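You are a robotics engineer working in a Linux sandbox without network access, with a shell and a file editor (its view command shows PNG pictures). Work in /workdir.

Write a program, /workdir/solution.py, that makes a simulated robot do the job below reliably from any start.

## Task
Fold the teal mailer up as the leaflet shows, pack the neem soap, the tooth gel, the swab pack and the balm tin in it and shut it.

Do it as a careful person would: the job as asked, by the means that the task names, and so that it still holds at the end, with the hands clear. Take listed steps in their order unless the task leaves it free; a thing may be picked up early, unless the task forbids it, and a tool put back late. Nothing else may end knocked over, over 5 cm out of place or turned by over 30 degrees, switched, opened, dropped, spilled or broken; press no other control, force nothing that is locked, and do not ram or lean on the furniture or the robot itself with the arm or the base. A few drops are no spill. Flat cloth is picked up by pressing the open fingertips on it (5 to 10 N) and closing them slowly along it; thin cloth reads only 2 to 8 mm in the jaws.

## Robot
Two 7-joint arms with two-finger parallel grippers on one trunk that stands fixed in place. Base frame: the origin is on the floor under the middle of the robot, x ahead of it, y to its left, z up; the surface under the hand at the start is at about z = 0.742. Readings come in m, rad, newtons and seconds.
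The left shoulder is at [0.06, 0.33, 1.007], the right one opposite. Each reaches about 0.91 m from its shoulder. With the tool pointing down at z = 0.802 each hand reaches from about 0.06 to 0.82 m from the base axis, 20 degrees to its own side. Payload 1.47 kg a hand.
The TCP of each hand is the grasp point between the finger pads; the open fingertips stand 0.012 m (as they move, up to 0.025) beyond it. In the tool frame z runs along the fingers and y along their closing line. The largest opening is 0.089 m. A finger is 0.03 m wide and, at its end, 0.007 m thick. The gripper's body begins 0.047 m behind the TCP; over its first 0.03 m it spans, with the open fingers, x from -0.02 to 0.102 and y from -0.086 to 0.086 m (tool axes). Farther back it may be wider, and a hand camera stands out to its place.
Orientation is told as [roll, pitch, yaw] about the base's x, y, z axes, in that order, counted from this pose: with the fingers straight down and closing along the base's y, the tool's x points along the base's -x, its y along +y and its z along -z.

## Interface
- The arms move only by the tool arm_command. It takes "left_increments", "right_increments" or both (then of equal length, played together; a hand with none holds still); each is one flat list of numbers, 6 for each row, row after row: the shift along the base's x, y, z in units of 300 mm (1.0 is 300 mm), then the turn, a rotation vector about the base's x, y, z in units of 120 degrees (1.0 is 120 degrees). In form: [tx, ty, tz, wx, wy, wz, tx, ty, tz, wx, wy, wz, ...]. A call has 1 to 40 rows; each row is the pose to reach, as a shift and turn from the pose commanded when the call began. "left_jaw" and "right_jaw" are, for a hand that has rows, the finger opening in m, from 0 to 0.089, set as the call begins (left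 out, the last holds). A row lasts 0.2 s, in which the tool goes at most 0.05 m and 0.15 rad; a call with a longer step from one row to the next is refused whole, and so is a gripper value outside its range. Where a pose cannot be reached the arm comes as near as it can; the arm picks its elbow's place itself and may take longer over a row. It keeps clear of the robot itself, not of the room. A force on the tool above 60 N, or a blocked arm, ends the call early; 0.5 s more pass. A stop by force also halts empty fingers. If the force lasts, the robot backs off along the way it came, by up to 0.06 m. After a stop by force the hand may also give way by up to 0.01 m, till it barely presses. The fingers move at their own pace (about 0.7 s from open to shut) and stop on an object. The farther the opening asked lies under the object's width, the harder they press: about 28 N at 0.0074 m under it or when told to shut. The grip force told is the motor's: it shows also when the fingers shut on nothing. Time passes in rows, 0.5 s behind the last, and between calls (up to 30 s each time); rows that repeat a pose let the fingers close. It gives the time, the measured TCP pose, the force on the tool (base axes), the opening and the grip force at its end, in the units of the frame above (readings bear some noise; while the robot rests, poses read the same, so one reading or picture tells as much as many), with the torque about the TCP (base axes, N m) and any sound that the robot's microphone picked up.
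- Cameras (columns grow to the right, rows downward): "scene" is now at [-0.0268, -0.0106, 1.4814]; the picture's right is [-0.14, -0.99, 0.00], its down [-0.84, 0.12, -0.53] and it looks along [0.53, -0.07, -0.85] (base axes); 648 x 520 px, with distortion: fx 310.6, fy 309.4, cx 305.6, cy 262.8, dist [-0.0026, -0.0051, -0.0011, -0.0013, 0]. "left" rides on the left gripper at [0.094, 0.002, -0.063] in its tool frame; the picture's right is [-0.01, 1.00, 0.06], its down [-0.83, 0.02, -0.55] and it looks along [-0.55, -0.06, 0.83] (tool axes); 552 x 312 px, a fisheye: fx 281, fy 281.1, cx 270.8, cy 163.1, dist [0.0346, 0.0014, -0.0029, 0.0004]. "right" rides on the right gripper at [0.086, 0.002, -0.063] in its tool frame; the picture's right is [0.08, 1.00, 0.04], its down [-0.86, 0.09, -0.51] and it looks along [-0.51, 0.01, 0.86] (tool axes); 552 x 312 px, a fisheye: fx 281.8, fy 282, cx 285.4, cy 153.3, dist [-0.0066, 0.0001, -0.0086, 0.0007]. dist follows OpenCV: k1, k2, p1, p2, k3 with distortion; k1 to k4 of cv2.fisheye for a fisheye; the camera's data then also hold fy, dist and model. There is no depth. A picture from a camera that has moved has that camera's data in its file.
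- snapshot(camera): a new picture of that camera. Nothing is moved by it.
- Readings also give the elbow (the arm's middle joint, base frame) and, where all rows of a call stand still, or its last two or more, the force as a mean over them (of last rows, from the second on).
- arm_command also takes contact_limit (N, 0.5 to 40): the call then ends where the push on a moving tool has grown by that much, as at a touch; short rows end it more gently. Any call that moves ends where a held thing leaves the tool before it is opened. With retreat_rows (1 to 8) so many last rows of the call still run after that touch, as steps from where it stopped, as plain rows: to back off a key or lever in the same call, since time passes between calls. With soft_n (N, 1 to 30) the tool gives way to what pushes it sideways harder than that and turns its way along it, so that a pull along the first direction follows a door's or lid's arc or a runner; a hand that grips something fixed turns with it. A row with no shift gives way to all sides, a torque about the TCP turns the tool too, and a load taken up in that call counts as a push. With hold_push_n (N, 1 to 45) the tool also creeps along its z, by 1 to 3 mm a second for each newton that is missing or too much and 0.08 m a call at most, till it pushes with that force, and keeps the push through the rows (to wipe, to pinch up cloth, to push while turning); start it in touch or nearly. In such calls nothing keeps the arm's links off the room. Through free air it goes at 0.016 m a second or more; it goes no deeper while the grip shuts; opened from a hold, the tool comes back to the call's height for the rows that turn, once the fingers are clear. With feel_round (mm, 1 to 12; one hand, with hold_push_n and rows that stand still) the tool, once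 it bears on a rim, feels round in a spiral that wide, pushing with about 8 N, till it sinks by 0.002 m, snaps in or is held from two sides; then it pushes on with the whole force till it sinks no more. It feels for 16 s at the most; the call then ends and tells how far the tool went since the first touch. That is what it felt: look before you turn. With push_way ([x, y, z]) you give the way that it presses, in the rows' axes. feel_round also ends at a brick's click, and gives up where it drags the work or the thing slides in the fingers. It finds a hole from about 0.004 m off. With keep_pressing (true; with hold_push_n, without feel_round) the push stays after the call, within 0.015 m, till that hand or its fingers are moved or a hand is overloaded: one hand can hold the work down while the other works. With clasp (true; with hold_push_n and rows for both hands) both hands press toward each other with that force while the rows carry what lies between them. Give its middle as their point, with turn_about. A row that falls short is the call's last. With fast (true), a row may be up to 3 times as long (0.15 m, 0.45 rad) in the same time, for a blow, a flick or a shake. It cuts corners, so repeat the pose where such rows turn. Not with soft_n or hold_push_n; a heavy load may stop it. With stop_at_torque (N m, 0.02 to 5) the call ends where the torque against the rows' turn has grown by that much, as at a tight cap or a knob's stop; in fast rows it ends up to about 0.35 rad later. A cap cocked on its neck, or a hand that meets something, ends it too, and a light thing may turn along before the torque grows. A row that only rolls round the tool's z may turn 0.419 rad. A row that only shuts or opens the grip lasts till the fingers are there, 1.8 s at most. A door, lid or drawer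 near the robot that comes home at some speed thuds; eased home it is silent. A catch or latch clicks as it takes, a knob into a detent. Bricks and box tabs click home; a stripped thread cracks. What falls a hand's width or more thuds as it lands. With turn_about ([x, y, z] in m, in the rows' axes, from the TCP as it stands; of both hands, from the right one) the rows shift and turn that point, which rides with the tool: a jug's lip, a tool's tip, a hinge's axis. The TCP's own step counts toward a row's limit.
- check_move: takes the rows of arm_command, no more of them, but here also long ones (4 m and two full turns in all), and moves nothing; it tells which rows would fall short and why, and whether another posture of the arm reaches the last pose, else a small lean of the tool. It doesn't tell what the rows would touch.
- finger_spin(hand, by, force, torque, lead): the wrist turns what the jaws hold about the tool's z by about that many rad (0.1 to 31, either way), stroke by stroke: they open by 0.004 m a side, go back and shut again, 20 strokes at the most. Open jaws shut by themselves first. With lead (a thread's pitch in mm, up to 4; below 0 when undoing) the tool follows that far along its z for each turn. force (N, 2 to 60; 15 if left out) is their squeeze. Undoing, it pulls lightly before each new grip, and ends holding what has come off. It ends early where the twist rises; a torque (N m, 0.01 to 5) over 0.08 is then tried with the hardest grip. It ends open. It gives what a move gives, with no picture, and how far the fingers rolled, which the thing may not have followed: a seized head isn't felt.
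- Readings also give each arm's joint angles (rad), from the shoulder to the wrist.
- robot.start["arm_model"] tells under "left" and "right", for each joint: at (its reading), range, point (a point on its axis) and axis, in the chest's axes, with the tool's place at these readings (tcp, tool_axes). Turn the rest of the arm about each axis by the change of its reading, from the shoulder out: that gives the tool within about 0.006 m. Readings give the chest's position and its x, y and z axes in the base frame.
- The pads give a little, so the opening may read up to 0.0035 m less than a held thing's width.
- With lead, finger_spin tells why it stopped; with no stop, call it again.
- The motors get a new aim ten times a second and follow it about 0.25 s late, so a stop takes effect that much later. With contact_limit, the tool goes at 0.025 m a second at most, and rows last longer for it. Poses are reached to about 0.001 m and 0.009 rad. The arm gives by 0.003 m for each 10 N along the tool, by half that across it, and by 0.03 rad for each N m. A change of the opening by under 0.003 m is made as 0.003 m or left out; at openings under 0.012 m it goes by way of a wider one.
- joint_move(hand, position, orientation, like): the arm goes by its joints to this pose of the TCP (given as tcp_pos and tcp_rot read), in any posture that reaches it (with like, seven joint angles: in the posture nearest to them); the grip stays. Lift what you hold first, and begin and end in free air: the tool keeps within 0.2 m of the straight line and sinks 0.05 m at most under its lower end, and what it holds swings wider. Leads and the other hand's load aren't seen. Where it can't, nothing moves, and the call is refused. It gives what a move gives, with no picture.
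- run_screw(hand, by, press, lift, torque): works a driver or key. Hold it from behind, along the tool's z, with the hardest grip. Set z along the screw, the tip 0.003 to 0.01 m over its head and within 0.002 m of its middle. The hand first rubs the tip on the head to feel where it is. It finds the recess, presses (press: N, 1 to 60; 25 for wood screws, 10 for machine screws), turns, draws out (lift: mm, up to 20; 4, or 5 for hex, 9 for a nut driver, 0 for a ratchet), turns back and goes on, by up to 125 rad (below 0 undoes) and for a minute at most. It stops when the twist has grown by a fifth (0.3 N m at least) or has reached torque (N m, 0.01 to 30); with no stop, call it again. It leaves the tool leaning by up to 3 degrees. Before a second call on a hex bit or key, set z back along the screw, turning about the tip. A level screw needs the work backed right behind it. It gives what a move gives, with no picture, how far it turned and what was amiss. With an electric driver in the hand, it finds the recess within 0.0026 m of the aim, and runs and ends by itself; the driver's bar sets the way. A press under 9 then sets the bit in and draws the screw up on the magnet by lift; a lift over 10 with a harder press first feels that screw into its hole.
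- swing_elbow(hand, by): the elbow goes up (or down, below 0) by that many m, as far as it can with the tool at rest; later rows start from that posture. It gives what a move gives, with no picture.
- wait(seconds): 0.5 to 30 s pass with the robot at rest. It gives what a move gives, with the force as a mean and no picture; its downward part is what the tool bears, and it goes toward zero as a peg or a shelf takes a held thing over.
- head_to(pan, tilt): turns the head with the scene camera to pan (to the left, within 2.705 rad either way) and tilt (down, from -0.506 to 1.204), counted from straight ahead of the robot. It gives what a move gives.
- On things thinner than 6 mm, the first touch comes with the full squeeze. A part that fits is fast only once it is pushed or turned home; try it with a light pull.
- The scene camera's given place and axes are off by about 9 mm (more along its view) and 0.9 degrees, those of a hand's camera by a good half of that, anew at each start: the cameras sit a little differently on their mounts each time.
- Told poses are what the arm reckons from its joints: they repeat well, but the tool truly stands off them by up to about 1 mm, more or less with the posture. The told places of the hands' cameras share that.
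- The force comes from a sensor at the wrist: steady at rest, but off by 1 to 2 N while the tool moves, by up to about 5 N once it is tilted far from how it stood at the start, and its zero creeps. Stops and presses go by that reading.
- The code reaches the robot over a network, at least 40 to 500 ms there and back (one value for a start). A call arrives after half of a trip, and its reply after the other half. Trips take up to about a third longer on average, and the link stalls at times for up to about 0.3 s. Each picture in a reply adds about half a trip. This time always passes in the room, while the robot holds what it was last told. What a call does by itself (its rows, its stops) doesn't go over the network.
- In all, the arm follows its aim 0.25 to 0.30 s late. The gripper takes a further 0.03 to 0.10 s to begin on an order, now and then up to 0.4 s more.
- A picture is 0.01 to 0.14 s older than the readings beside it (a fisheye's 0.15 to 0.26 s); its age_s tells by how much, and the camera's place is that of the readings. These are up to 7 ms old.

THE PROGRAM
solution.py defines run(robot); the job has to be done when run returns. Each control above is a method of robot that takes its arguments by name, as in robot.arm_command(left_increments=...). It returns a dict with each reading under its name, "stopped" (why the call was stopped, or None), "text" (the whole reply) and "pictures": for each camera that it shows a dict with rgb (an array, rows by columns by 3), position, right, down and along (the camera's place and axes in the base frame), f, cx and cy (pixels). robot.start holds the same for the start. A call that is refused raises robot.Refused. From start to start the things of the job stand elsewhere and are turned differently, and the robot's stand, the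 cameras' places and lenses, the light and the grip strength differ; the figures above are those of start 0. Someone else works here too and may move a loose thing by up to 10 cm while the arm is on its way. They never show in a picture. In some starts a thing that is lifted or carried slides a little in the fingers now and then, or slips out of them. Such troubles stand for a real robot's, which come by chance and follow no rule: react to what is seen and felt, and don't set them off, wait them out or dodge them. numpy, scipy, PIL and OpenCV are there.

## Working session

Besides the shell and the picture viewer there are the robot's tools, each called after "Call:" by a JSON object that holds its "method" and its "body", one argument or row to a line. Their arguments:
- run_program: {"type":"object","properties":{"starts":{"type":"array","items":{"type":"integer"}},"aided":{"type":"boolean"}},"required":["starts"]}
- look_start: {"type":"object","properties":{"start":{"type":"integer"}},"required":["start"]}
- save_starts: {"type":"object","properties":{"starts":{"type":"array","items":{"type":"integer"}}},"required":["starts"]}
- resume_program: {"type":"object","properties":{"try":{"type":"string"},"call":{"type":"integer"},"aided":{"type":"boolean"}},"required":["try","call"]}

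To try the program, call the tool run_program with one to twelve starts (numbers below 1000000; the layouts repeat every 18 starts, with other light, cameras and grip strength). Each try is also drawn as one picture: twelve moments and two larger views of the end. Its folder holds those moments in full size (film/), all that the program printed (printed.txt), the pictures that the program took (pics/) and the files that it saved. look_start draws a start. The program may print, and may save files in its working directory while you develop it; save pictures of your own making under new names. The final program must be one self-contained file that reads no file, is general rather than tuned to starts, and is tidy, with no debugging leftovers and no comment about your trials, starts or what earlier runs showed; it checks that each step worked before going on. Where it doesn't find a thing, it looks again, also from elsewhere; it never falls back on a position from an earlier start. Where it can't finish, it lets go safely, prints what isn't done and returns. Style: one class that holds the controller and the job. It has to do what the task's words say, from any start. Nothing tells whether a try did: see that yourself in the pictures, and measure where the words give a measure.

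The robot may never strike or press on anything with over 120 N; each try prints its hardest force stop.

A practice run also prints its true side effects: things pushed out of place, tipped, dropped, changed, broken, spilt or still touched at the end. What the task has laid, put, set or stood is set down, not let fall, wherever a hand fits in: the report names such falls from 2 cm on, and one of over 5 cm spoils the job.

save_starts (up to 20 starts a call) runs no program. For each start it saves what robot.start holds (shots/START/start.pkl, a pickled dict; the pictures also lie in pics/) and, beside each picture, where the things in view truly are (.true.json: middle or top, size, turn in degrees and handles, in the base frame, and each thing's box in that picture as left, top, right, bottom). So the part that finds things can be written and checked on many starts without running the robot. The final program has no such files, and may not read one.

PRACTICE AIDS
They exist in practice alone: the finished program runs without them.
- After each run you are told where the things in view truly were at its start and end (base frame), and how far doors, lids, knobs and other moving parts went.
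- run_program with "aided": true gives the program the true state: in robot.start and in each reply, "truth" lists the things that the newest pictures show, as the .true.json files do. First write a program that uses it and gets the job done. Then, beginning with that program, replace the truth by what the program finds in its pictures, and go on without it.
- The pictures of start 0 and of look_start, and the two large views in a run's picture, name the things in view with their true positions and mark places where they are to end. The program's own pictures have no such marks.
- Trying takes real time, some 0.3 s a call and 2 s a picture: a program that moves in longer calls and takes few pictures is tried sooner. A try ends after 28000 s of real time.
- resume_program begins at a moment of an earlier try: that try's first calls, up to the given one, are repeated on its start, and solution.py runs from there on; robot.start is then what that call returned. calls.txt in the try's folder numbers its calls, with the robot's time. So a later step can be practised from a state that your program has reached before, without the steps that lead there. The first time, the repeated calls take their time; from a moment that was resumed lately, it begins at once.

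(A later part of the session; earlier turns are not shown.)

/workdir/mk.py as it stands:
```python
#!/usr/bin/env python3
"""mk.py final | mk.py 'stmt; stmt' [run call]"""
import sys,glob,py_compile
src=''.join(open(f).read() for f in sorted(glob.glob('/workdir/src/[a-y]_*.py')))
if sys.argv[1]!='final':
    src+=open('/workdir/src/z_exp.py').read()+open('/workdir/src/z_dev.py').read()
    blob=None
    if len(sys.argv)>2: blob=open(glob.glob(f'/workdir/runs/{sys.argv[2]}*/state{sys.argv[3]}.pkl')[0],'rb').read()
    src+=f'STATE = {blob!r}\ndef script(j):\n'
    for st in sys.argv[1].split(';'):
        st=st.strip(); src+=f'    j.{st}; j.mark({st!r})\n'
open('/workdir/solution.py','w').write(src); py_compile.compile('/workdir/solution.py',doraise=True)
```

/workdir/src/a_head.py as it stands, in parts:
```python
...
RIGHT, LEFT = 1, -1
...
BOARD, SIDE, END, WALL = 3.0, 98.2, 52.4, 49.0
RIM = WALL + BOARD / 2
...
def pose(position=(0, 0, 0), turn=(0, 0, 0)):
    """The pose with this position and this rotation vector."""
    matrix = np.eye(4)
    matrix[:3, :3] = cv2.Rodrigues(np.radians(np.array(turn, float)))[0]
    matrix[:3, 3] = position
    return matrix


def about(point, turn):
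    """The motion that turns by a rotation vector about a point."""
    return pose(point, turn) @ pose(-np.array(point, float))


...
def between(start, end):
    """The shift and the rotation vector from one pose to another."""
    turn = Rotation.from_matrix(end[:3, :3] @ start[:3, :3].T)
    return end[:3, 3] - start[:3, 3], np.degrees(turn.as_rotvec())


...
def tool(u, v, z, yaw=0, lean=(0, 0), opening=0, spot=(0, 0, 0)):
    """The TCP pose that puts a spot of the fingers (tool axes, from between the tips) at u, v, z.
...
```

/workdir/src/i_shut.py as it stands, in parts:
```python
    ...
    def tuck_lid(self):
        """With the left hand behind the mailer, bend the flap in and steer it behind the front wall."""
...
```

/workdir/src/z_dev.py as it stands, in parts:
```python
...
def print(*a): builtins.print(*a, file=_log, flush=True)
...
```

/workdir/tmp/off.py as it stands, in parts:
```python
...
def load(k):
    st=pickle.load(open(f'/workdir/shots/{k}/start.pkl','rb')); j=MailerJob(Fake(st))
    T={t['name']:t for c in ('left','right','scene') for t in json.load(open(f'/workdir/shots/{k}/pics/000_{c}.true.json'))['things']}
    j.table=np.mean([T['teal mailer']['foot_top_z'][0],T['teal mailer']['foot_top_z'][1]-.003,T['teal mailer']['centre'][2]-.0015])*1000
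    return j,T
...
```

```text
truly, at the start (base frame, m): teal mailer middle [0.55, 0.161, 0.733], turned 116.0 degrees; neem soap middle [0.695, -0.256, 0.742], turned 142.0 degrees; teal mailer inside top [0.546, 0.159, 0.734], turned 116.0 degrees; tooth gel middle [0.731, 0.343, 0.741], turned 76.0 degrees; swab pack middle [0.578, -0.114, 0.74], turned 166.0 degrees; balm tin middle [0.543, 0.393, 0.741], turned -124.0 degrees; teal mailer left lid wing middle [0.457, 0.0, 0.733], turned to 0.0 degrees (shut 90.0, open 0.0); teal mailer left back ear middle [0.533, 0.022, 0.733], turned to 0.0 degrees (shut 90.0, open 0.0); teal mailer tuck flap middle [0.348, 0.063, 0.733], turned to -0.0 degrees (shut 90.0, open 0.0); teal mailer lid middle [0.413, 0.095, 0.733], turned to -0.0 degrees (shut 90.0, open 0.0); teal mailer left inner wall middle [0.628, 0.001, 0.733], turned to 0.0 degrees (shut 90.0, open 0.0); teal mailer left wall top middle [0.616, 0.025, 0.733], turned to 0.0 degrees (shut 90.0, open 0.0); teal mailer right back ear middle [0.431, 0.234, 0.733], turned to 0.0 degrees (shut 90.0, open 0.0); teal mailer right inner wall middle [0.472, 0.321, 0.733], turned to 0.0 degrees (shut 90.0, open 0.0); teal mailer left outer wall middle [0.603, 0.05, 0.733], turned to -0.0 degrees (shut 90.0, open 0.0); teal mailer right wall top middle [0.484, 0.297, 0.733], turned to 0.0 degrees (shut 90.0, open 0.0)
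truly, at the end (base frame, m): teal mailer inside top [0.476, -0.001, 0.734], turned -88.0 degrees; teal mailer left wall top middle [0.468, 0.094, 0.782], turned to 93.3 degrees (shut 90.0, open 0.0); teal mailer right wall top middle [0.476, -0.096, 0.782], turned to 91.5 degrees (shut 90.0, open 0.0); teal mailer left outer wall middle [0.468, 0.097, 0.758], turned to 89.4 degrees (shut 90.0, open 0.0); teal mailer right outer wall middle [0.476, -0.1, 0.758], turned to 89.4 degrees (shut 90.0, open 0.0); teal mailer right inner wall middle [0.476, -0.093, 0.758], turned to 87.7 degrees (shut 90.0, open 0.0); teal mailer left inner wall middle [0.468, 0.09, 0.758], turned to 85.9 degrees (shut 90.0, open 0.0); teal mailer right lid wing middle [0.476, -0.088, 0.762], turned to 89.1 degrees (shut 90.0, open 0.0)
truly, parts that move: teal mailer left lid wing turns from 90 (shut) to 0 (open) degrees: 0 at the start, 0 to 153.8 on the way, 88.7 at the end; teal mailer left back ear turns from 90 (shut) to 0 (open) degrees: 0 at the start, -63 to 158.9 on the way, 89.4 at the end; teal mailer tuck flap turns from 90 (shut) to 0 (open) degrees: -0 at the start, -0 to 109.8 on the way, 88 at the end; teal mailer lid turns from 90 (shut) to 0 (open) degrees: -0 at the start, -4.2 to 91.5 on the way, 91.5 at the end; teal mailer left inner wall turns from 90 (shut) to 0 (open) degrees: 0 at the start, 0 to 99.8 on the way, 85.9 at the end; teal mailer left wall top turns from 90 (shut) to 0 (open) degrees: 0 at the start, -0.2 to 98.7 on the way, 93.3 at the end; teal mailer right back ear turns from 90 (shut) to 0 (open) degrees: 0 at the start, -63 to 157 on the way, 89.4 at the end; teal mailer right inner wall turns from 90 (shut) to 0 (open) degrees: 0 at the start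, 0 to 108.1 on the way, 87.7 at the end
The mailer is folded, packed and shut.

start 319: the program ran to its end; ended at 1456 s after 669 calls; force stops 0; side effects: none; picture: runs/082_start319/film.png
truly, at the start (base frame, m): teal mailer middle [0.48, -0.024, 0.735], turned -108.0 degrees; neem soap middle [0.618, -0.244, 0.743], turned 148.0 degrees; teal mailer inside top [0.484, -0.026, 0.736], turned -108.0 degrees; tooth gel middle [0.555, -0.364, 0.743], turned -101.0 degrees; swab pack middle [0.497, 0.342, 0.742], turned -28.0 degrees; balm tin middle [0.385, 0.348, 0.743], turned -64.0 degrees; teal mailer right lid wing middle [0.593, -0.172, 0.735], turned to 0.0 degrees (shut 90.0, open 0.0); teal mailer right back ear middle [0.515, -0.16, 0.735], turned to 0.0 degrees (shut 90.0, open 0.0); teal mailer right inner wall middle [0.424, -0.194, 0.735], turned to 0.0 degrees (shut 90.0, open 0.0); teal mailer left front ear middle [0.445, 0.111, 0.735], turned to -0.0 degrees (shut 90.0, open 0.0); teal mailer right wall top middle [0.433, -0.168, 0.735], turned to 0.0 degrees (shut 90.0, open 0.0); teal mailer right outer wall middle [0.442, -0.141, 0.735], turned to 0.0 degrees (shut 90.0, open 0.0); teal mailer left inner wall middle [0.536, 0.145, 0.735], turned to 0.0 degrees (shut 90.0, open 0.0); teal mailer left wall top middle [0.527, 0.119, 0.735], turned to 0.0 degrees (shut 90.0, open 0.0); teal mailer left outer wall middle [0.519, 0.092, 0.735], turned to 0.0 degrees (shut 90.0, open 0.0); teal mailer lid middle [0.625, -0.072, 0.735], turned to -0.0 degrees (shut 90.0, open 0.0)
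truly, at the end (base frame, m): teal mailer middle [0.471, -0.003, 0.735], turned -89.0 degrees; teal mailer inside top [0.475, -0.003, 0.736], turned -89.0 degrees; teal mailer right wall top middle [0.473, -0.099, 0.784], turned to 92.4 degrees (shut 90.0, open 0.0); teal mailer left wall top middle [0.469, 0.092, 0.784], turned to 90.8 degrees (shut 90.0, open 0.0); teal mailer right outer wall middle [0.473, -0.102, 0.76], turned to 89.4 degrees (shut 90.0, open 0.0); teal mailer left outer wall middle [0.469, 0.095, 0.76], turned to 89.4 degrees (shut 90.0, open 0.0); teal mailer right inner wall middle [0.473, -0.095, 0.76], turned to 86.7 degrees (shut 90.0, open 0.0); teal mailer right lid wing middle [0.473, -0.09, 0.764], turned to 91.4 degrees (shut 90.0, open 0.0); teal mailer left inner wall middle [0.469, 0.088, 0.76], turned to 88.3 degrees (shut 90.0, open 0.0)
truly, parts that move: teal mailer right lid wing turns from 90 (shut) to 0 (open) degrees: 0 at the start, 0 to 153.6 on the way, 91.4 at the end; teal mailer right back ear turns from 90 (shut) to 0 (open) degrees: 0 at the start, -53.5 to 157.8 on the way, 89.4 at the end; teal mailer right inner wall turns from 90 (shut) to 0 (open) degrees: 0 at the start, 0 to 109.8 on the way, 86.7 at the end; teal mailer left front ear turns from 90 (shut) to 0 (open) degrees: -0 at the start, -25.9 to 153.1 on the way, 89.4 at the end; teal mailer right wall top turns from 90 (shut) to 0 (open) degrees: 0 at the start, 0 to 98.3 on the way, 92.4 at the end; teal mailer right outer wall turns from 90 (shut) to 0 (open) degrees: 0 at the start, 0 to 90.5 on the way, 89.4 at the end; teal mailer left inner wall turns from 90 (shut) to 0 (open) degrees: 0 at the start, 0 to 109.5 on the way, 88.3 at the end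; teal mailer left wall top turns from 90 (shut) to 0 (open) degrees: 0 at the start, -0.2 to 98.3 on the way, 90.8 at the end
the blank moved while it was measured; trying again
the blank moved while it was measured; trying again
The mailer is folded, packed and shut.

start 320: the program ran to its end; ended at 1353 s after 747 calls; force stops 0; side effects: none; picture: runs/082_start320/film.png
truly, at the start (base frame, m): teal mailer middle [0.453, -0.065, 0.732], turned -63.0 degrees; neem soap middle [0.355, -0.4, 0.741], turned -89.0 degrees; teal mailer inside top [0.457, -0.063, 0.734], turned -63.0 degrees; tooth gel middle [0.536, 0.314, 0.741], turned -144.0 degrees; swab pack middle [0.545, -0.289, 0.74], turned 166.0 degrees; balm tin middle [0.349, 0.164, 0.739], turned 13.0 degrees; teal mailer left back ear middle [0.468, 0.074, 0.732], turned to 0.0 degrees (shut 90.0, open 0.0); teal mailer left inner wall middle [0.373, 0.094, 0.732], turned to 0.0 degrees (shut 90.0, open 0.0); teal mailer left wall top middle [0.385, 0.07, 0.732], turned to 0.0 degrees (shut 90.0, open 0.0); teal mailer left outer wall middle [0.398, 0.045, 0.732], turned to -0.0 degrees (shut 90.0, open 0.0); teal mailer left lid wing middle [0.543, 0.098, 0.732], turned to 0.0 degrees (shut 90.0, open 0.0); teal mailer left front ear middle [0.333, 0.006, 0.732], turned to -0.0 degrees (shut 90.0, open 0.0); teal mailer right front ear middle [0.439, -0.204, 0.732], turned to -0.0 degrees (shut 90.0, open 0.0); teal mailer right inner wall middle [0.533, -0.224, 0.732], turned to 0.0 degrees (shut 90.0, open 0.0); teal mailer back wall middle [0.522, -0.03, 0.732], turned to -0.0 degrees (shut 90.0, open 0.0); teal mailer right wall top middle [0.521, -0.199,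 0.732], turned to 0.0 degrees (shut 90.0, open 0.0)
truly, at the end (base frame, m): teal mailer right wall top middle [0.432, -0.1, 0.781], turned to 92.5 degrees (shut 90.0, open 0.0); teal mailer left wall top middle [0.429, 0.091, 0.781], turned to 92.4 degrees (shut 90.0, open 0.0); teal mailer right outer wall middle [0.432, -0.103, 0.757], turned to 89.4 degrees (shut 90.0, open 0.0); teal mailer right inner wall middle [0.432, -0.096, 0.757], turned to 86.7 degrees (shut 90.0, open 0.0); teal mailer left outer wall middle [0.429, 0.094, 0.757], turned to 89.4 degrees (shut 90.0, open 0.0); teal mailer right lid wing middle [0.432, -0.091, 0.761], turned to 90.5 degrees (shut 90.0, open 0.0); teal mailer left inner wall middle [0.429, 0.087, 0.757], turned to 86.8 degrees (shut 90.0, open 0.0)
truly, parts that move: teal mailer left back ear turns from 90 (shut) to 0 (open) degrees: 0 at the start, -75.1 to 160.3 on the way, 89.4 at the end; teal mailer left inner wall turns from 90 (shut) to 0 (open) degrees: 0 at the start, 0 to 108 on the way, 86.8 at the end; teal mailer left wall top turns from 90 (shut) to 0 (open) degrees: 0 at the start, -0.2 to 98.5 on the way, 92.4 at the end; teal mailer left outer wall turns from 90 (shut) to 0 (open) degrees: -0 at the start, -0.1 to 90.6 on the way, 89.4 at the end; teal mailer left lid wing turns from 90 (shut) to 0 (open) degrees: 0 at the start, 0 to 155.8 on the way, 90.1 at the end; teal mailer left front ear turns from 90 (shut) to 0 (open) degrees: -0 at the start, -25.3 to 151.2 on the way, 89.4 at the end; teal mailer right front ear turns from 90 (shut) to 0 (open) degrees: -0 at the start, -25.3 to 155.2 on the way, 89.4 at the end; teal mailer right inner wall turns from 90 (shut) to 0 (open) degrees: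 0 at the start, 0 to 108.5 on the way, 86.7 at the end
the right wall did not lock; trying again
the jaws did not take the balm tin; trying again
the lid does not stay shut; trying again
The mailer is folded, packed and shut.

start 321: the program ran to its end; ended at 1238 s after 655 calls; force stops 0; side effects: none; picture: runs/082_start321/film.png
truly, at the start (base frame, m): teal mailer middle [0.469, -0.039, 0.742], turned 88.0 degrees; neem soap middle [0.455, 0.294, 0.75], turned -30.0 degrees; teal mailer inside top [0.465, -0.039, 0.743], turned 88.0 degrees; tooth gel middle [0.391, -0.293, 0.75], turned -124.0 degrees; swab pack middle [0.336, -0.252, 0.749], turned 68.0 degrees; balm tin middle [0.501, 0.23, 0.749], turned 120.0 degrees; teal mailer right inner wall middle [0.475, 0.139, 0.742], turned to 0.0 degrees (shut 90.0, open 0.0); teal mailer right wall top middle [0.474, 0.112, 0.742], turned to 0.0 degrees (shut 90.0, open 0.0); teal mailer left inner wall middle [0.463, -0.217, 0.742], turned to 0.0 degrees (shut 90.0, open 0.0); teal mailer left wall top middle [0.464, -0.19, 0.742], turned to 0.0 degrees (shut 90.0, open 0.0); teal mailer right outer wall middle [0.473, 0.084, 0.742], turned to -0.0 degrees (shut 90.0, open 0.0); teal mailer left back ear middle [0.39, -0.154, 0.742], turned to 0.0 degrees (shut 90.0, open 0.0); teal mailer right back ear middle [0.397, 0.081, 0.742], turned to 0.0 degrees (shut 90.0, open 0.0); teal mailer left outer wall middle [0.465, -0.162, 0.742], turned to -0.0 degrees (shut 90.0, open 0.0); teal mailer right front ear middle [0.548, 0.076, 0.742], turned to -0.0 degrees (shut 90.0, open 0.0); teal mailer left lid wing middle [0.312, -0.139, 0.742], turned to 0.0 degrees (shut 90.0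, open 0.0)
truly, at the end (base frame, m): teal mailer inside top [0.479, -0.001, 0.743], turned -87.0 degrees; teal mailer left wall top middle [0.47, 0.094, 0.791], turned to 92.3 degrees (shut 90.0, open 0.0); teal mailer right wall top middle [0.48, -0.096, 0.791], turned to 90.7 degrees (shut 90.0, open 0.0); teal mailer left outer wall middle [0.47, 0.097, 0.767], turned to 89.4 degrees (shut 90.0, open 0.0); teal mailer right outer wall middle [0.48, -0.099, 0.767], turned to 89.4 degrees (shut 90.0, open 0.0); teal mailer left inner wall middle [0.47, 0.09, 0.767], turned to 86.9 degrees (shut 90.0, open 0.0); teal mailer right inner wall middle [0.48, -0.092, 0.767], turned to 88.4 degrees (shut 90.0, open 0.0); teal mailer right lid wing middle [0.48, -0.088, 0.771], turned to 90.2 degrees (shut 90.0, open 0.0)
truly, parts that move: teal mailer right inner wall turns from 90 (shut) to 0 (open) degrees: 0 at the start, -0.1 to 108.1 on the way, 88.4 at the end; teal mailer right wall top turns from 90 (shut) to 0 (open) degrees: 0 at the start, 0 to 98.2 on the way, 90.7 at the end; teal mailer left inner wall turns from 90 (shut) to 0 (open) degrees: 0 at the start, 0 to 109.1 on the way, 86.9 at the end; teal mailer left wall top turns from 90 (shut) to 0 (open) degrees: 0 at the start, -0.2 to 98 on the way, 92.3 at the end; teal mailer right outer wall turns from 90 (shut) to 0 (open) degrees: -0 at the start, -0 to 90.6 on the way, 89.4 at the end; teal mailer left back ear turns from 90 (shut) to 0 (open) degrees: 0 at the start, -76.1 to 158.3 on the way, 89.5 at the end; teal mailer right back ear turns from 90 (shut) to 0 (open) degrees: 0 at the start, -76.1 to 157.6 on the way, 89.4 at the end; teal mailer left outer wall turns from 90 (shut) to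 0 (open) degrees: -0 at the start, -0.1 to 90.6 on the way, 89.4 at the end
The mailer is folded, packed and shut.

start 322: the program ran to its end; ended at 1228 s after 628 calls; force stops 0; side effects: none; picture: runs/082_start322/film.png
truly, at the start (base frame, m): teal mailer middle [0.57, 0.069, 0.735], turned -100.0 degrees; neem soap middle [0.456, 0.369, 0.743], turned 65.0 degrees; teal mailer inside top [0.574, 0.068, 0.737], turned -100.0 degrees; tooth gel middle [0.424, 0.23, 0.744], turned -103.0 degrees; swab pack middle [0.59, -0.329, 0.743], turned -176.0 degrees; balm tin middle [0.573, -0.268, 0.743], turned -89.0 degrees; teal mailer left front ear middle [0.515, 0.197, 0.735], turned to -0.0 degrees (shut 90.0, open 0.0); teal mailer left wall top middle [0.595, 0.217, 0.735], turned to 0.0 degrees (shut 90.0, open 0.0); teal mailer left inner wall middle [0.6, 0.244, 0.735], turned to 0.0 degrees (shut 90.0, open 0.0); teal mailer left outer wall middle [0.591, 0.19, 0.735], turned to -0.0 degrees (shut 90.0, open 0.0); teal mailer right inner wall middle [0.541, -0.107, 0.735], turned to 0.0 degrees (shut 90.0, open 0.0); teal mailer front wall middle [0.494, 0.081, 0.735], turned to -0.0 degrees (shut 90.0, open 0.0); teal mailer right front ear middle [0.476, -0.035, 0.735], turned to -0.0 degrees (shut 90.0, open 0.0); teal mailer right wall top middle [0.545, -0.08, 0.735], turned to 0.0 degrees (shut 90.0, open 0.0); teal mailer right outer wall middle [0.55, -0.053, 0.735], turned to -0.0 degrees (shut 90.0, open 0.0); teal mailer left back ear middle [0.664, 0.172, 0.735], turned to 0.0 degrees (shut 90.0, open 0.0)
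truly, at the end (base frame, m): teal mailer right wall top middle [0.475, -0.099, 0.784], turned to 92.4 degrees (shut 90.0, open 0.0); teal mailer left wall top middle [0.47, 0.092, 0.784], turned to 90.7 degrees (shut 90.0, open 0.0); teal mailer right front ear middle [0.444, -0.099, 0.759], turned to 89.4 degrees (shut 90.0, open 0.0); teal mailer right outer wall middle [0.475, -0.102, 0.76], turned to 89.4 degrees (shut 90.0, open 0.0); teal mailer left outer wall middle [0.47, 0.095, 0.76], turned to 89.4 degrees (shut 90.0, open 0.0); teal mailer right inner wall middle [0.474, -0.095, 0.76], turned to 86.8 degrees (shut 90.0, open 0.0); teal mailer right lid wing middle [0.475, -0.091, 0.765], turned to 88.6 degrees (shut 90.0, open 0.0); teal mailer left inner wall middle [0.47, 0.088, 0.76], turned to 88.5 degrees (shut 90.0, open 0.0)
truly, parts that move: teal mailer left front ear turns from 90 (shut) to 0 (open) degrees: -0 at the start, -26.8 to 152.9 on the way, 89.4 at the end; teal mailer left wall top turns from 90 (shut) to 0 (open) degrees: 0 at the start, -0.2 to 98.2 on the way, 90.7 at the end; teal mailer left inner wall turns from 90 (shut) to 0 (open) degrees: 0 at the start, 0 to 109.5 on the way, 88.5 at the end; teal mailer left outer wall turns from 90 (shut) to 0 (open) degrees: -0 at the start, -0 to 90.6 on the way, 89.4 at the end; teal mailer right inner wall turns from 90 (shut) to 0 (open) degrees: 0 at the start, 0 to 109.2 on the way, 86.8 at the end; teal mailer front wall turns from 90 (shut) to 0 (open) degrees: -0 at the start, -0 to 145.8 on the way, 89.3 at the end; teal mailer right front ear turns from 90 (shut) to 0 (open) degrees: -0 at the start, -26.8 to 155.8 on the way, 89.4 at the end; teal mailer right wall top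 turns from 90 (shut) to 0 (open) degrees: 0 at the start, 0 to 98.7 on the way, 92.4 at the end
The mailer is folded, packed and shut.

start 323: the program ran to its end; ended at 1448 s after 662 calls; force stops 0; side effects: none; picture: runs/082_start323/film.png
truly, at the start (base frame, m): teal mailer middle [0.644, -0.086, 0.74], turned 128.0 degrees; neem soap middle [0.653, 0.184, 0.747], turned -1.0 degrees; teal mailer inside top [0.64, -0.088, 0.741], turned 128.0 degrees; tooth gel middle [0.514, 0.241, 0.748], turned 102.0 degrees; swab pack middle [0.555, -0.335, 0.747], turned 150.0 degrees; balm tin middle [0.396, -0.44, 0.747], turned 50.0 degrees; teal mailer tuck flap middle [0.467, -0.224, 0.74], turned to -0.0 degrees (shut 90.0, open 0.0); teal mailer left lid wing middle [0.587, -0.263, 0.74], turned to 0.0 degrees (shut 90.0, open 0.0); teal mailer lid middle [0.524, -0.18, 0.74], turned to -0.0 degrees (shut 90.0, open 0.0); teal mailer right inner wall middle [0.534, 0.054, 0.74], turned to 0.0 degrees (shut 90.0, open 0.0); teal mailer right wall top middle [0.55, 0.033, 0.74], turned to 0.0 degrees (shut 90.0, open 0.0); teal mailer right outer wall middle [0.568, 0.011, 0.74], turned to -0.0 degrees (shut 90.0, open 0.0); teal mailer right back ear middle [0.511, -0.04, 0.74], turned to 0.0 degrees (shut 90.0, open 0.0); teal mailer left back ear middle [0.657, -0.225, 0.74], turned to 0.0 degrees (shut 90.0, open 0.0); teal mailer right lid wing middle [0.458, -0.098, 0.74], turned to 0.0 degrees (shut 90.0, open 0.0); teal mailer back wall middle [0.583, -0.133, 0.74], turned to -0.0 degrees (shut 90.0, open 0.0)
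truly, at the end (base frame, m): teal mailer inside top [0.476, -0.002, 0.741], turned -89.0 degrees; teal mailer right wall top middle [0.474, -0.097, 0.789], turned to 92.5 degrees (shut 90.0, open 0.0); teal mailer left wall top middle [0.47, 0.093, 0.789], turned to 92.1 degrees (shut 90.0, open 0.0); teal mailer right outer wall middle [0.474, -0.1, 0.764], turned to 89.4 degrees (shut 90.0, open 0.0); teal mailer left outer wall middle [0.47, 0.097, 0.764], turned to 89.4 degrees (shut 90.0, open 0.0); teal mailer right inner wall middle [0.474, -0.093, 0.764], turned to 86.7 degrees (shut 90.0, open 0.0); teal mailer right lid wing middle [0.474, -0.089, 0.769], turned to 90.7 degrees (shut 90.0, open 0.0); teal mailer left inner wall middle [0.47, 0.09, 0.764], turned to 87.1 degrees (shut 90.0, open 0.0)
truly, parts that move: teal mailer tuck flap turns from 90 (shut) to 0 (open) degrees: -0 at the start, -0.8 to 110.4 on the way, 88.8 at the end; teal mailer left lid wing turns from 90 (shut) to 0 (open) degrees: 0 at the start, 0 to 155.7 on the way, 92.7 at the end; teal mailer lid turns from 90 (shut) to 0 (open) degrees: -0 at the start, -5.2 to 91.5 on the way, 91.5 at the end; teal mailer right inner wall turns from 90 (shut) to 0 (open) degrees: 0 at the start, 0 to 109.3 on the way, 86.7 at the end; teal mailer right wall top turns from 90 (shut) to 0 (open) degrees: 0 at the start, -0.1 to 98.4 on the way, 92.5 at the end; teal mailer right outer wall turns from 90 (shut) to 0 (open) degrees: -0 at the start, -0 to 90.6 on the way, 89.4 at the end; teal mailer right back ear turns from 90 (shut) to 0 (open) degrees: 0 at the start, -64.8 to 156.3 on the way, 89.4 at the end; teal mailer left back ear turns from 90 (shut) to 0 (open) degrees: 0 at the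 start, -64.8 to 157.1 on the way, 89.4 at the end
The mailer is folded, packed and shut.
```

```bash
cd /workdir; ls runs/082_start320 runs/082_start320/film; cat tmp/pm.py; ls runs/082_start320/pics | tail -40 | grep png | tr '\n' ' '
```

```text
runs/082_start320:
calls.txt
film
film.png
pics
printed.txt
solution.py

runs/082_start320/film:
00_0s.png
01_141s.png
02_425s.png
03_635s.png
04_760s.png
05_899s.png
06_953s.png
07_1038s.png
08_1096s.png
09_1172s.png
10_1307s.png
11_1353s.png
import sys,cv2,numpy as np,glob
# pm.py run cols n1 n2 ... : montage of saved pictures
run,cols=sys.argv[1],int(sys.argv[2]); ims=[]
for n in sys.argv[3:]:
    f=glob.glob(f'/workdir/runs/{run}/pics/{int(n):03d}_*.png')[0]; im=cv2.imread(f)
    im=cv2.resize(im[165:345,160:440],(485,312),interpolation=cv2.INTER_CUBIC) if 'scene' in f else np.ascontiguousarray(im[::-1,::-1][:,33:518])
    im=(255*(im/255.)**0.75).astype(np.uint8); cv2.putText(im,n,(5,20),0,.7,(0,255,255),2); ims.append(im)
while len(ims)%cols: ims.append(ims[0]*0)
cv2.imwrite('/workdir/tmp/a.png',np.vstack([np.hstack(ims[i:i+cols]) for i in range(0,len(ims),cols)]))
701_left.png 704_scene.png 715_scene.png 716_right.png 717_left.png 722_scene.png 737_scene.png 738_right.png 739_left.png 749_scene.png 750_right.png 751_left.png 756_scene.png 771_scene.png 772_right.png 773_left.png 776_scene.png 786_scene.png 787_right.png 788_left.png 
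```

View /workdir/runs/082_start320/film.png

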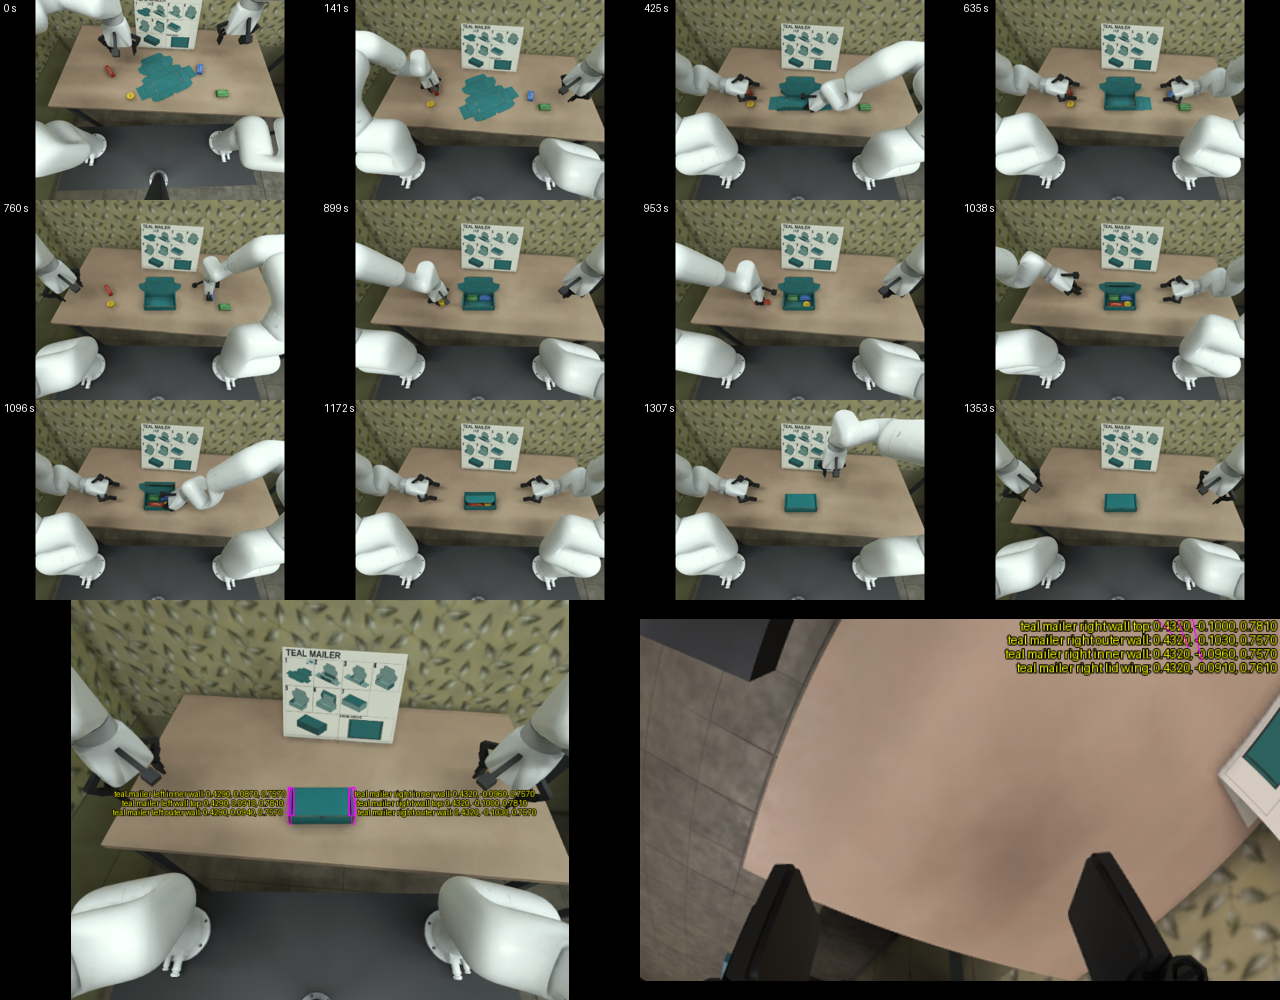

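```bash
cd /workdir && cat > tmp/ends.py <<'EOF'
import sys,cv2,numpy as np,glob,json
rows=[]
for d in sorted(glob.glob(f'/workdir/runs/{sys.argv[1]}_*')):
    P=sorted(glob.glob(d+'/pics/*.png'),key=lambda f:int(f.split('/')[-1].split('_')[0]))
    hand=[f for f in P if 'scene' not in f]
    # last view from above into the tray
    top=None
    for f in hand[::-1]:
        j=json.load(open(f[:-4]+'.json')); p=j.get('position') or j.get('pos')
        if abs(p[1])<0.25 and p[2]>0.96: top=f; break
    side=[f for f in hand if 'right' in f][-1]; sc=[f for f in P if 'scene' in f][-1]
    def L(f,flip=False):
        im=cv2.imread(f)
        if 'scene' in f: im=cv2.resize(im[205:325,220:400],(234,156),interpolation=cv2.INTER_CUBIC)
        else:
            im=cv2.resize(im[:,42:510],(234,156),interpolation=cv2.INTER_AREA)
            if flip: im=np.ascontiguousarray(im[::-1,::-1])
        return (255*(im/255.)**0.75).astype(np.uint8)
    r=np.hstack([L(top),L(side,True),L(sc)]); cv2.putText(r,d.split('start')[-1],(3,16),0,.55,(0,255,255),2); rows.append(r)
if len(rows)%2: rows.append(rows[0]*0)
cv2.imwrite('/workdir/tmp/a.png',np.vstack([np.hstack(rows[i:i+2]) for i in range(0,len(rows),2)]))
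EOF
python3 tmp/ends.py 082
```

```text
(no output)
```

View /workdir/tmp/a.png

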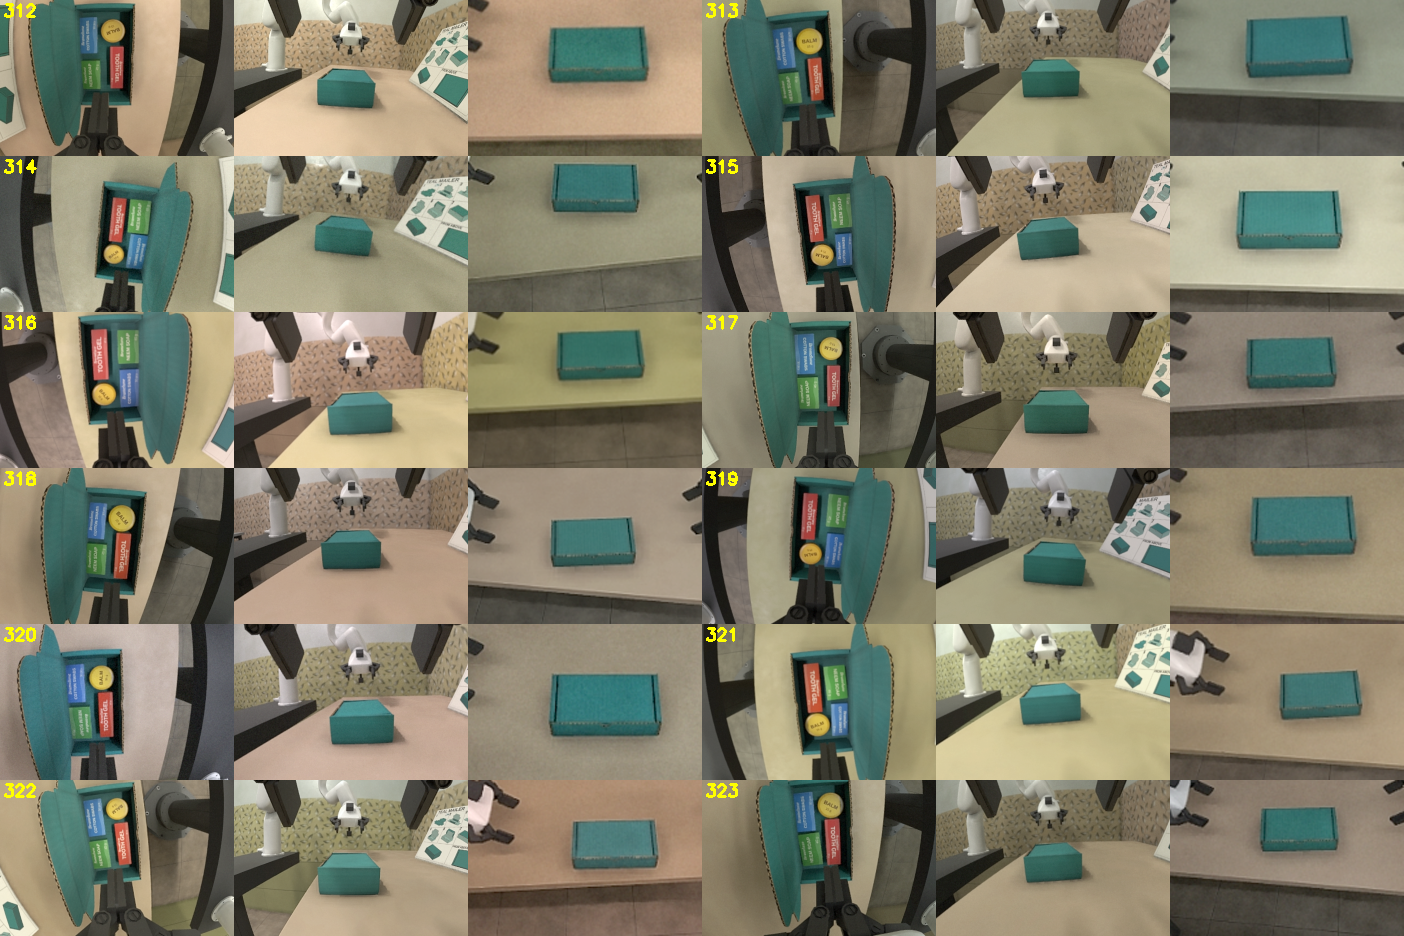

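```bash
cd /workdir && python3 tmp/pm.py 082_start320 3 715 716 717 737 738 739 771 772 773; grep -n snapshot runs/082_start320/calls.txt | tail -22 | tr '\n' ' '
```

```text
656:656 1138.4 s snapshot 657:657 1138.6 s snapshot 658:658 1138.7 s snapshot 661:661 1147.5 s snapshot 672:672 1172.3 s snapshot 673:673 1172.4 s snapshot 674:674 1172.5 s snapshot 679:679 1186.2 s snapshot 694:694 1226.3 s snapshot 695:695 1226.4 s snapshot 696:696 1226.5 s snapshot 706:706 1245.9 s snapshot 707:707 1246.0 s snapshot 708:708 1246.1 s snapshot 713:713 1259.9 s snapshot 728:728 1300.2 s snapshot 729:729 1300.3 s snapshot 730:730 1300.4 s snapshot 733:733 1306.7 s snapshot 743:743 1341.0 s snapshot 744:744 1341.1 s snapshot 745:745 1341.4 s snapshot 
```

View /workdir/tmp/a.png

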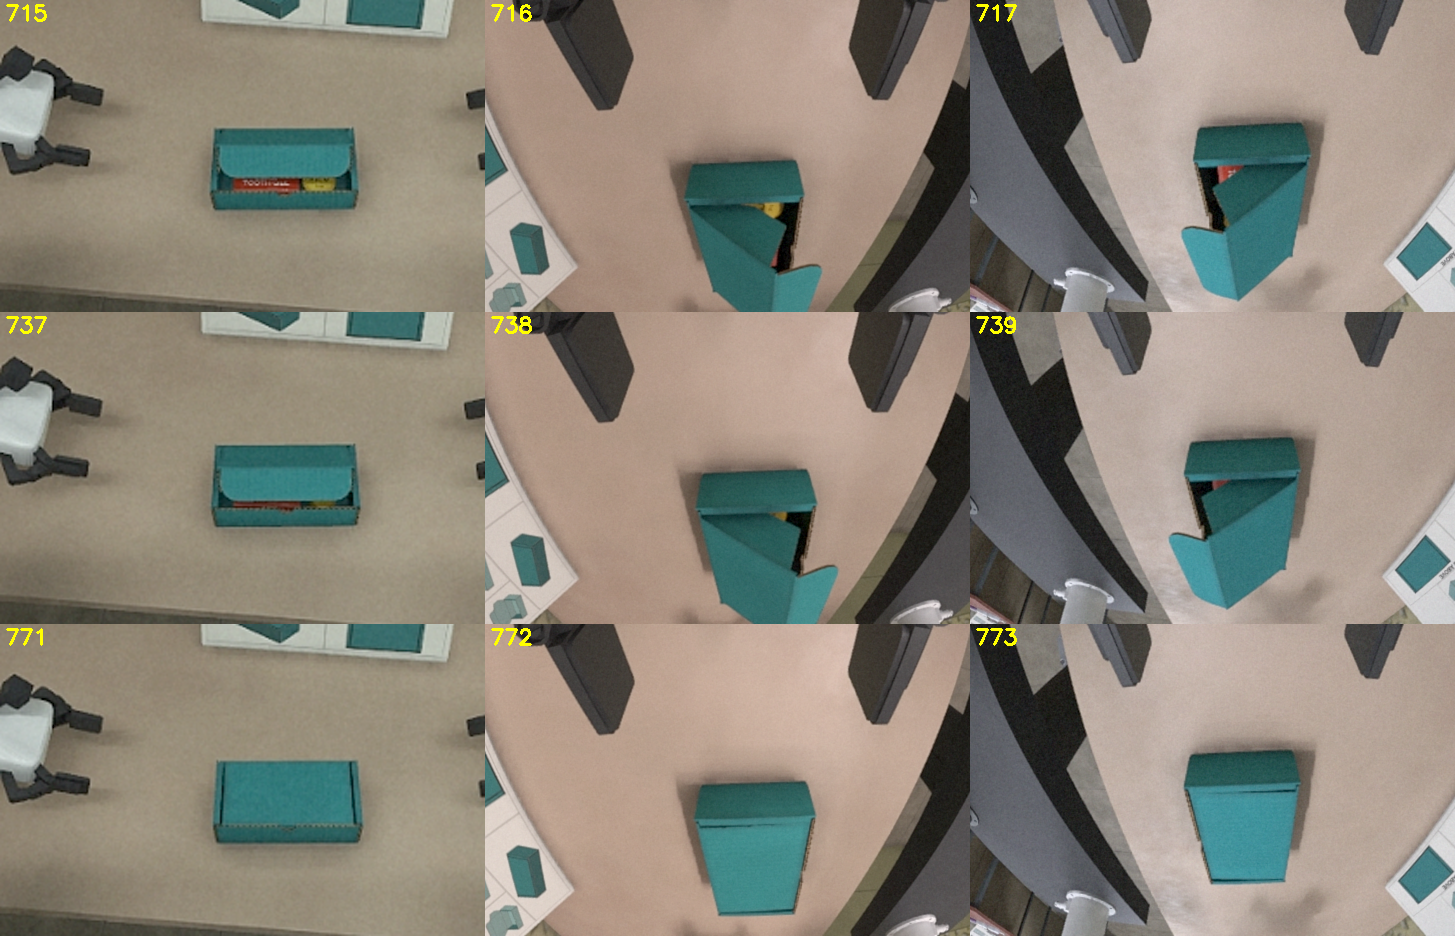

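```bash
cd /workdir && sed -n 660,696p runs/082_start320/calls.txt | tr '\n' ';'; ./mk.py 'part(0,1)'
```

```text
660 1147.4 s joint_move;661 1147.5 s snapshot;662 1149.2 s arm_command;663 1150.2 s arm_command;664 1152.0 s arm_command;665 1158.3 s arm_command;666 1164.1 s arm_command;667 1165.7 s arm_command;668 1167.7 s arm_command;669 1169.6 s joint_move;670 1170.4 s joint_move;671 1172.0 s arm_command;672 1172.3 s snapshot;673 1172.4 s snapshot;674 1172.5 s snapshot;675 1179.1 s joint_move;676 1182.3 s arm_command;677 1183.7 s arm_command;678 1186.1 s joint_move;679 1186.2 s snapshot;680 1188.9 s arm_command;681 1191.1 s arm_command;682 1196.5 s arm_command;683 1197.9 s arm_command;684 1198.9 s arm_command;685 1199.9 s arm_command;686 1200.9 s arm_command;687 1207.3 s arm_command;688 1213.6 s arm_command;689 1215.8 s arm_command;690 1218.5 s arm_command;691 1220.9 s joint_move;692 1224.6 s joint_move;693 1226.2 s arm_command;694 1226.3 s snapshot;695 1226.4 s snapshot;696 1226.5 s snapshot;
```

Call:
{"method": "run_program", "body": {
  "starts": [320],
  "aided": true
}}

```text
start 320: the program ran to its end; ended at 51 s after 33 calls; force stops 0; side effects: none; picture: runs/083_start320/film.png
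truly, at the start (base frame, m): teal mailer middle [0.453, -0.065, 0.732], turned -63.0 degrees; neem soap middle [0.355, -0.4, 0.741], turned -89.0 degrees; teal mailer inside top [0.457, -0.063, 0.734], turned -63.0 degrees; tooth gel middle [0.536, 0.314, 0.741], turned -144.0 degrees; swab pack middle [0.545, -0.289, 0.74], turned 166.0 degrees; balm tin middle [0.349, 0.164, 0.739], turned 13.0 degrees; teal mailer left back ear middle [0.468, 0.074, 0.732], turned to 0.0 degrees (shut 90.0, open 0.0); teal mailer left inner wall middle [0.373, 0.094, 0.732], turned to 0.0 degrees (shut 90.0, open 0.0); teal mailer left wall top middle [0.385, 0.07, 0.732], turned to 0.0 degrees (shut 90.0, open 0.0); teal mailer left outer wall middle [0.398, 0.045, 0.732], turned to -0.0 degrees (shut 90.0, open 0.0); teal mailer left lid wing middle [0.543, 0.098, 0.732], turned to 0.0 degrees (shut 90.0, open 0.0); teal mailer left front ear middle [0.333, 0.006, 0.732], turned to -0.0 degrees (shut 90.0, open 0.0); teal mailer right front ear middle [0.439, -0.204, 0.732], turned to -0.0 degrees (shut 90.0, open 0.0); teal mailer right inner wall middle [0.533, -0.224, 0.732], turned to 0.0 degrees (shut 90.0, open 0.0); teal mailer back wall middle [0.522, -0.03, 0.732], turned to -0.0 degrees (shut 90.0, open 0.0); teal mailer right wall top middle [0.521, -0.199, 0.732], turned to 0.0 degrees (shut 90.0, open 0.0)
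truly, at the end (base frame, m): teal mailer middle [0.454, -0.065, 0.732], turned -63.0 degrees; neem soap middle [0.355, -0.4, 0.741], turned -89.0 degrees; teal mailer inside top [0.457, -0.063, 0.734], turned -63.0 degrees; tooth gel middle [0.536, 0.314, 0.741], turned -144.0 degrees; swab pack middle [0.545, -0.289, 0.74], turned 166.0 degrees; balm tin middle [0.349, 0.164, 0.739], turned 13.0 degrees; teal mailer right front ear middle [0.439, -0.204, 0.732], turned to 0.0 degrees (shut 90.0, open 0.0); teal mailer right inner wall middle [0.534, -0.224, 0.732], turned to -0.0 degrees (shut 90.0, open 0.0); teal mailer right wall top middle [0.522, -0.199, 0.732], turned to -0.0 degrees (shut 90.0, open 0.0); teal mailer right outer wall middle [0.509, -0.175, 0.732], turned to 0.0 degrees (shut 90.0, open 0.0); teal mailer front wall middle [0.385, -0.099, 0.732], turned to 0.0 degrees (shut 90.0, open 0.0); teal mailer left inner wall middle [0.373, 0.094, 0.732], turned to -0.0 degrees (shut 90.0, open 0.0); teal mailer left wall top middle [0.386, 0.07, 0.732], turned to -0.0 degrees (shut 90.0, open 0.0); teal mailer left back ear middle [0.468, 0.074, 0.732], turned to 0.0 degrees (shut 90.0, open 0.0); teal mailer right back ear middle [0.574, -0.136, 0.732], turned to 0.0 degrees (shut 90.0, open 0.0); teal mailer left outer wall middle [0.398, 0.045, 0.732], turned to 0.0 degrees (shut 90.0, open 0.0)
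truly, parts that move: teal mailer left back ear turns from 90 (shut) to 0 (open) degrees: 0 at the start, 0 to 0 on the way, 0 at the end; teal mailer left inner wall turns from 90 (shut) to 0 (open) degrees: 0 at the start, 0 to 0 on the way, -0 at the end; teal mailer left wall top turns from 90 (shut) to 0 (open) degrees: 0 at the start, 0 to 0 on the way, -0 at the end; teal mailer left outer wall turns from 90 (shut) to 0 (open) degrees: -0 at the start, -0 to -0 on the way, 0 at the end; teal mailer left lid wing turns from 90 (shut) to 0 (open) degrees: 0 at the start, 0 to 0 on the way, 0 at the end; teal mailer left front ear turns from 90 (shut) to 0 (open) degrees: -0 at the start, -0 to -0 on the way, 0 at the end; teal mailer right front ear turns from 90 (shut) to 0 (open) degrees: -0 at the start, -0 to -0 on the way, 0 at the end; teal mailer right inner wall turns from 90 (shut) to 0 (open) degrees: 0 at the start, 0 to 0 on the way, -0 at the end
```

```bash
cd /workdir && cat >> src/z_exp.py <<'EOF'
    def replay_tuck(self, dv=0, dz=0):
        from scipy.optimize import least_squares
        def f(p):
            b = pose((p[0], p[1], self.table), (p[2] - 90) * Z)
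            g = b @ about((0, END, RIM), p[3] * U) @ tool(0, END + 9.5, RIM + 95, yaw=-90, lean=(0, 47.5), opening=50, spot=25 * V)
            return np.concatenate(between(g, self.aim[RIGHT]))
        r = least_squares(f, [450, 0, 0, 45]); p = r.x; print('box', p, r.fun)
        self.box = pose((p[0] + dv, p[1], self.table + dz), (p[2] - 90) * Z); self.angles['lid'] = p[3]
        skip = [5]; real = self.call
        def call(control, **kw):
            if skip[0]: skip[0] -= 1; return None
            return real(control, **kw)
        aim = dict(self.aim); self.call = call; self.confirm_place = lambda: (call('x'), self.aim.update({LEFT: aim[LEFT]}))
        go = self.go
        def go2(s, *path, **how):
            r = go(s, *path, **how)
            if how.get('jaw') == 50 and len(path) == 2: self.aim[RIGHT] = aim[RIGHT]
            return r
        self.go = go2
        self.tuck_lid()
EOF
./mk.py 'tray(680, wings=89, flap=60, lid=2); __setattr__("slow", True); replay_tuck()' 083_start320 33
```

```text
(no output)
```

Call:
{"method": "resume_program", "body": {
  "try": "082_start320",
  "call": 680,
  "aided": true
}}

```text
start 320: the program ran to its end; ended at 1190 s after 1 calls; force stops 0; side effects: the hand isn't clear of pc soap; picture: runs/084_start320/film.png
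truly, at the start (base frame, m): teal mailer middle [0.453, -0.065, 0.732], turned -63.0 degrees; neem soap middle [0.355, -0.4, 0.741], turned -89.0 degrees; teal mailer inside top [0.457, -0.063, 0.734], turned -63.0 degrees; tooth gel middle [0.536, 0.314, 0.741], turned -144.0 degrees; swab pack middle [0.545, -0.289, 0.74], turned 166.0 degrees; balm tin middle [0.349, 0.164, 0.739], turned 13.0 degrees; teal mailer left back ear middle [0.468, 0.074, 0.732], turned to 0.0 degrees (shut 90.0, open 0.0); teal mailer left inner wall middle [0.373, 0.094, 0.732], turned to 0.0 degrees (shut 90.0, open 0.0); teal mailer left wall top middle [0.385, 0.07, 0.732], turned to 0.0 degrees (shut 90.0, open 0.0); teal mailer left outer wall middle [0.398, 0.045, 0.732], turned to -0.0 degrees (shut 90.0, open 0.0); teal mailer left lid wing middle [0.543, 0.098, 0.732], turned to 0.0 degrees (shut 90.0, open 0.0); teal mailer left front ear middle [0.333, 0.006, 0.732], turned to -0.0 degrees (shut 90.0, open 0.0); teal mailer right front ear middle [0.439, -0.204, 0.732], turned to -0.0 degrees (shut 90.0, open 0.0); teal mailer right inner wall middle [0.533, -0.224, 0.732], turned to 0.0 degrees (shut 90.0, open 0.0); teal mailer back wall middle [0.522, -0.03, 0.732], turned to -0.0 degrees (shut 90.0, open 0.0); teal mailer right wall top middle [0.521, -0.199, 0.732], turned to 0.0 degrees (shut 90.0, open 0.0)
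truly, at the end (base frame, m): teal mailer middle [0.444, -0.001, 0.732], turned -89.0 degrees; neem soap middle [0.472, 0.039, 0.744], turned 92.0 degrees; teal mailer inside top [0.448, -0.001, 0.734], turned -89.0 degrees; tooth gel middle [0.42, 0.024, 0.744], turned -90.0 degrees; swab pack middle [0.477, -0.042, 0.743], turned -89.0 degrees; balm tin middle [0.428, -0.051, 0.742], turned -90.0 degrees; teal mailer back wall middle [0.496, 0.0, 0.757], turned to 91.1 degrees (shut 90.0, open 0.0); teal mailer lid middle [0.458, -0.001, 0.815], turned to 46.6 degrees (shut 90.0, open 0.0); teal mailer left lid wing middle [0.443, 0.086, 0.803], turned to 90.2 degrees (shut 90.0, open 0.0); teal mailer tuck flap middle [0.4, -0.002, 0.844], turned to 58.3 degrees (shut 90.0, open 0.0); teal mailer left wall top middle [0.442, 0.094, 0.781], turned to 92.4 degrees (shut 90.0, open 0.0); teal mailer left back ear middle [0.471, 0.095, 0.755], turned to 89.5 degrees (shut 90.0, open 0.0); teal mailer right back ear middle [0.476, -0.095, 0.755], turned to 89.5 degrees (shut 90.0, open 0.0); teal mailer left front ear middle [0.412, 0.094, 0.755], turned to 89.4 degrees (shut 90.0, open 0.0); teal mailer left inner wall middle [0.442, 0.091, 0.757], turned to 86.8 degrees (shut 90.0, open 0.0); teal mailer left outer wall middle [0.442, 0.098, 0.757], turned to 89.4 degrees (shut 90.0, open 0.0)
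truly, parts that move: teal mailer left back ear turns from 90 (shut) to 0 (open) degrees: 0 at the start, -75.1 to 160.3 on the way, 89.5 at the end; teal mailer left inner wall turns from 90 (shut) to 0 (open) degrees: 0 at the start, 0 to 108 on the way, 86.8 at the end; teal mailer left wall top turns from 90 (shut) to 0 (open) degrees: 0 at the start, -0.2 to 98.5 on the way, 92.4 at the end; teal mailer left outer wall turns from 90 (shut) to 0 (open) degrees: -0 at the start, -0.1 to 90.6 on the way, 89.4 at the end; teal mailer left lid wing turns from 90 (shut) to 0 (open) degrees: 0 at the start, 0 to 155.8 on the way, 90.2 at the end; teal mailer left front ear turns from 90 (shut) to 0 (open) degrees: -0 at the start, -25.3 to 151.2 on the way, 89.4 at the end; teal mailer right front ear turns from 90 (shut) to 0 (open) degrees: -0 at the start, -25.3 to 155.2 on the way, 89.4 at the end; teal mailer right inner wall turns from 90 (shut) to 0 (open) degrees: 0 at the start, 0 to 108.5 on the way, 86.6 at the end
```

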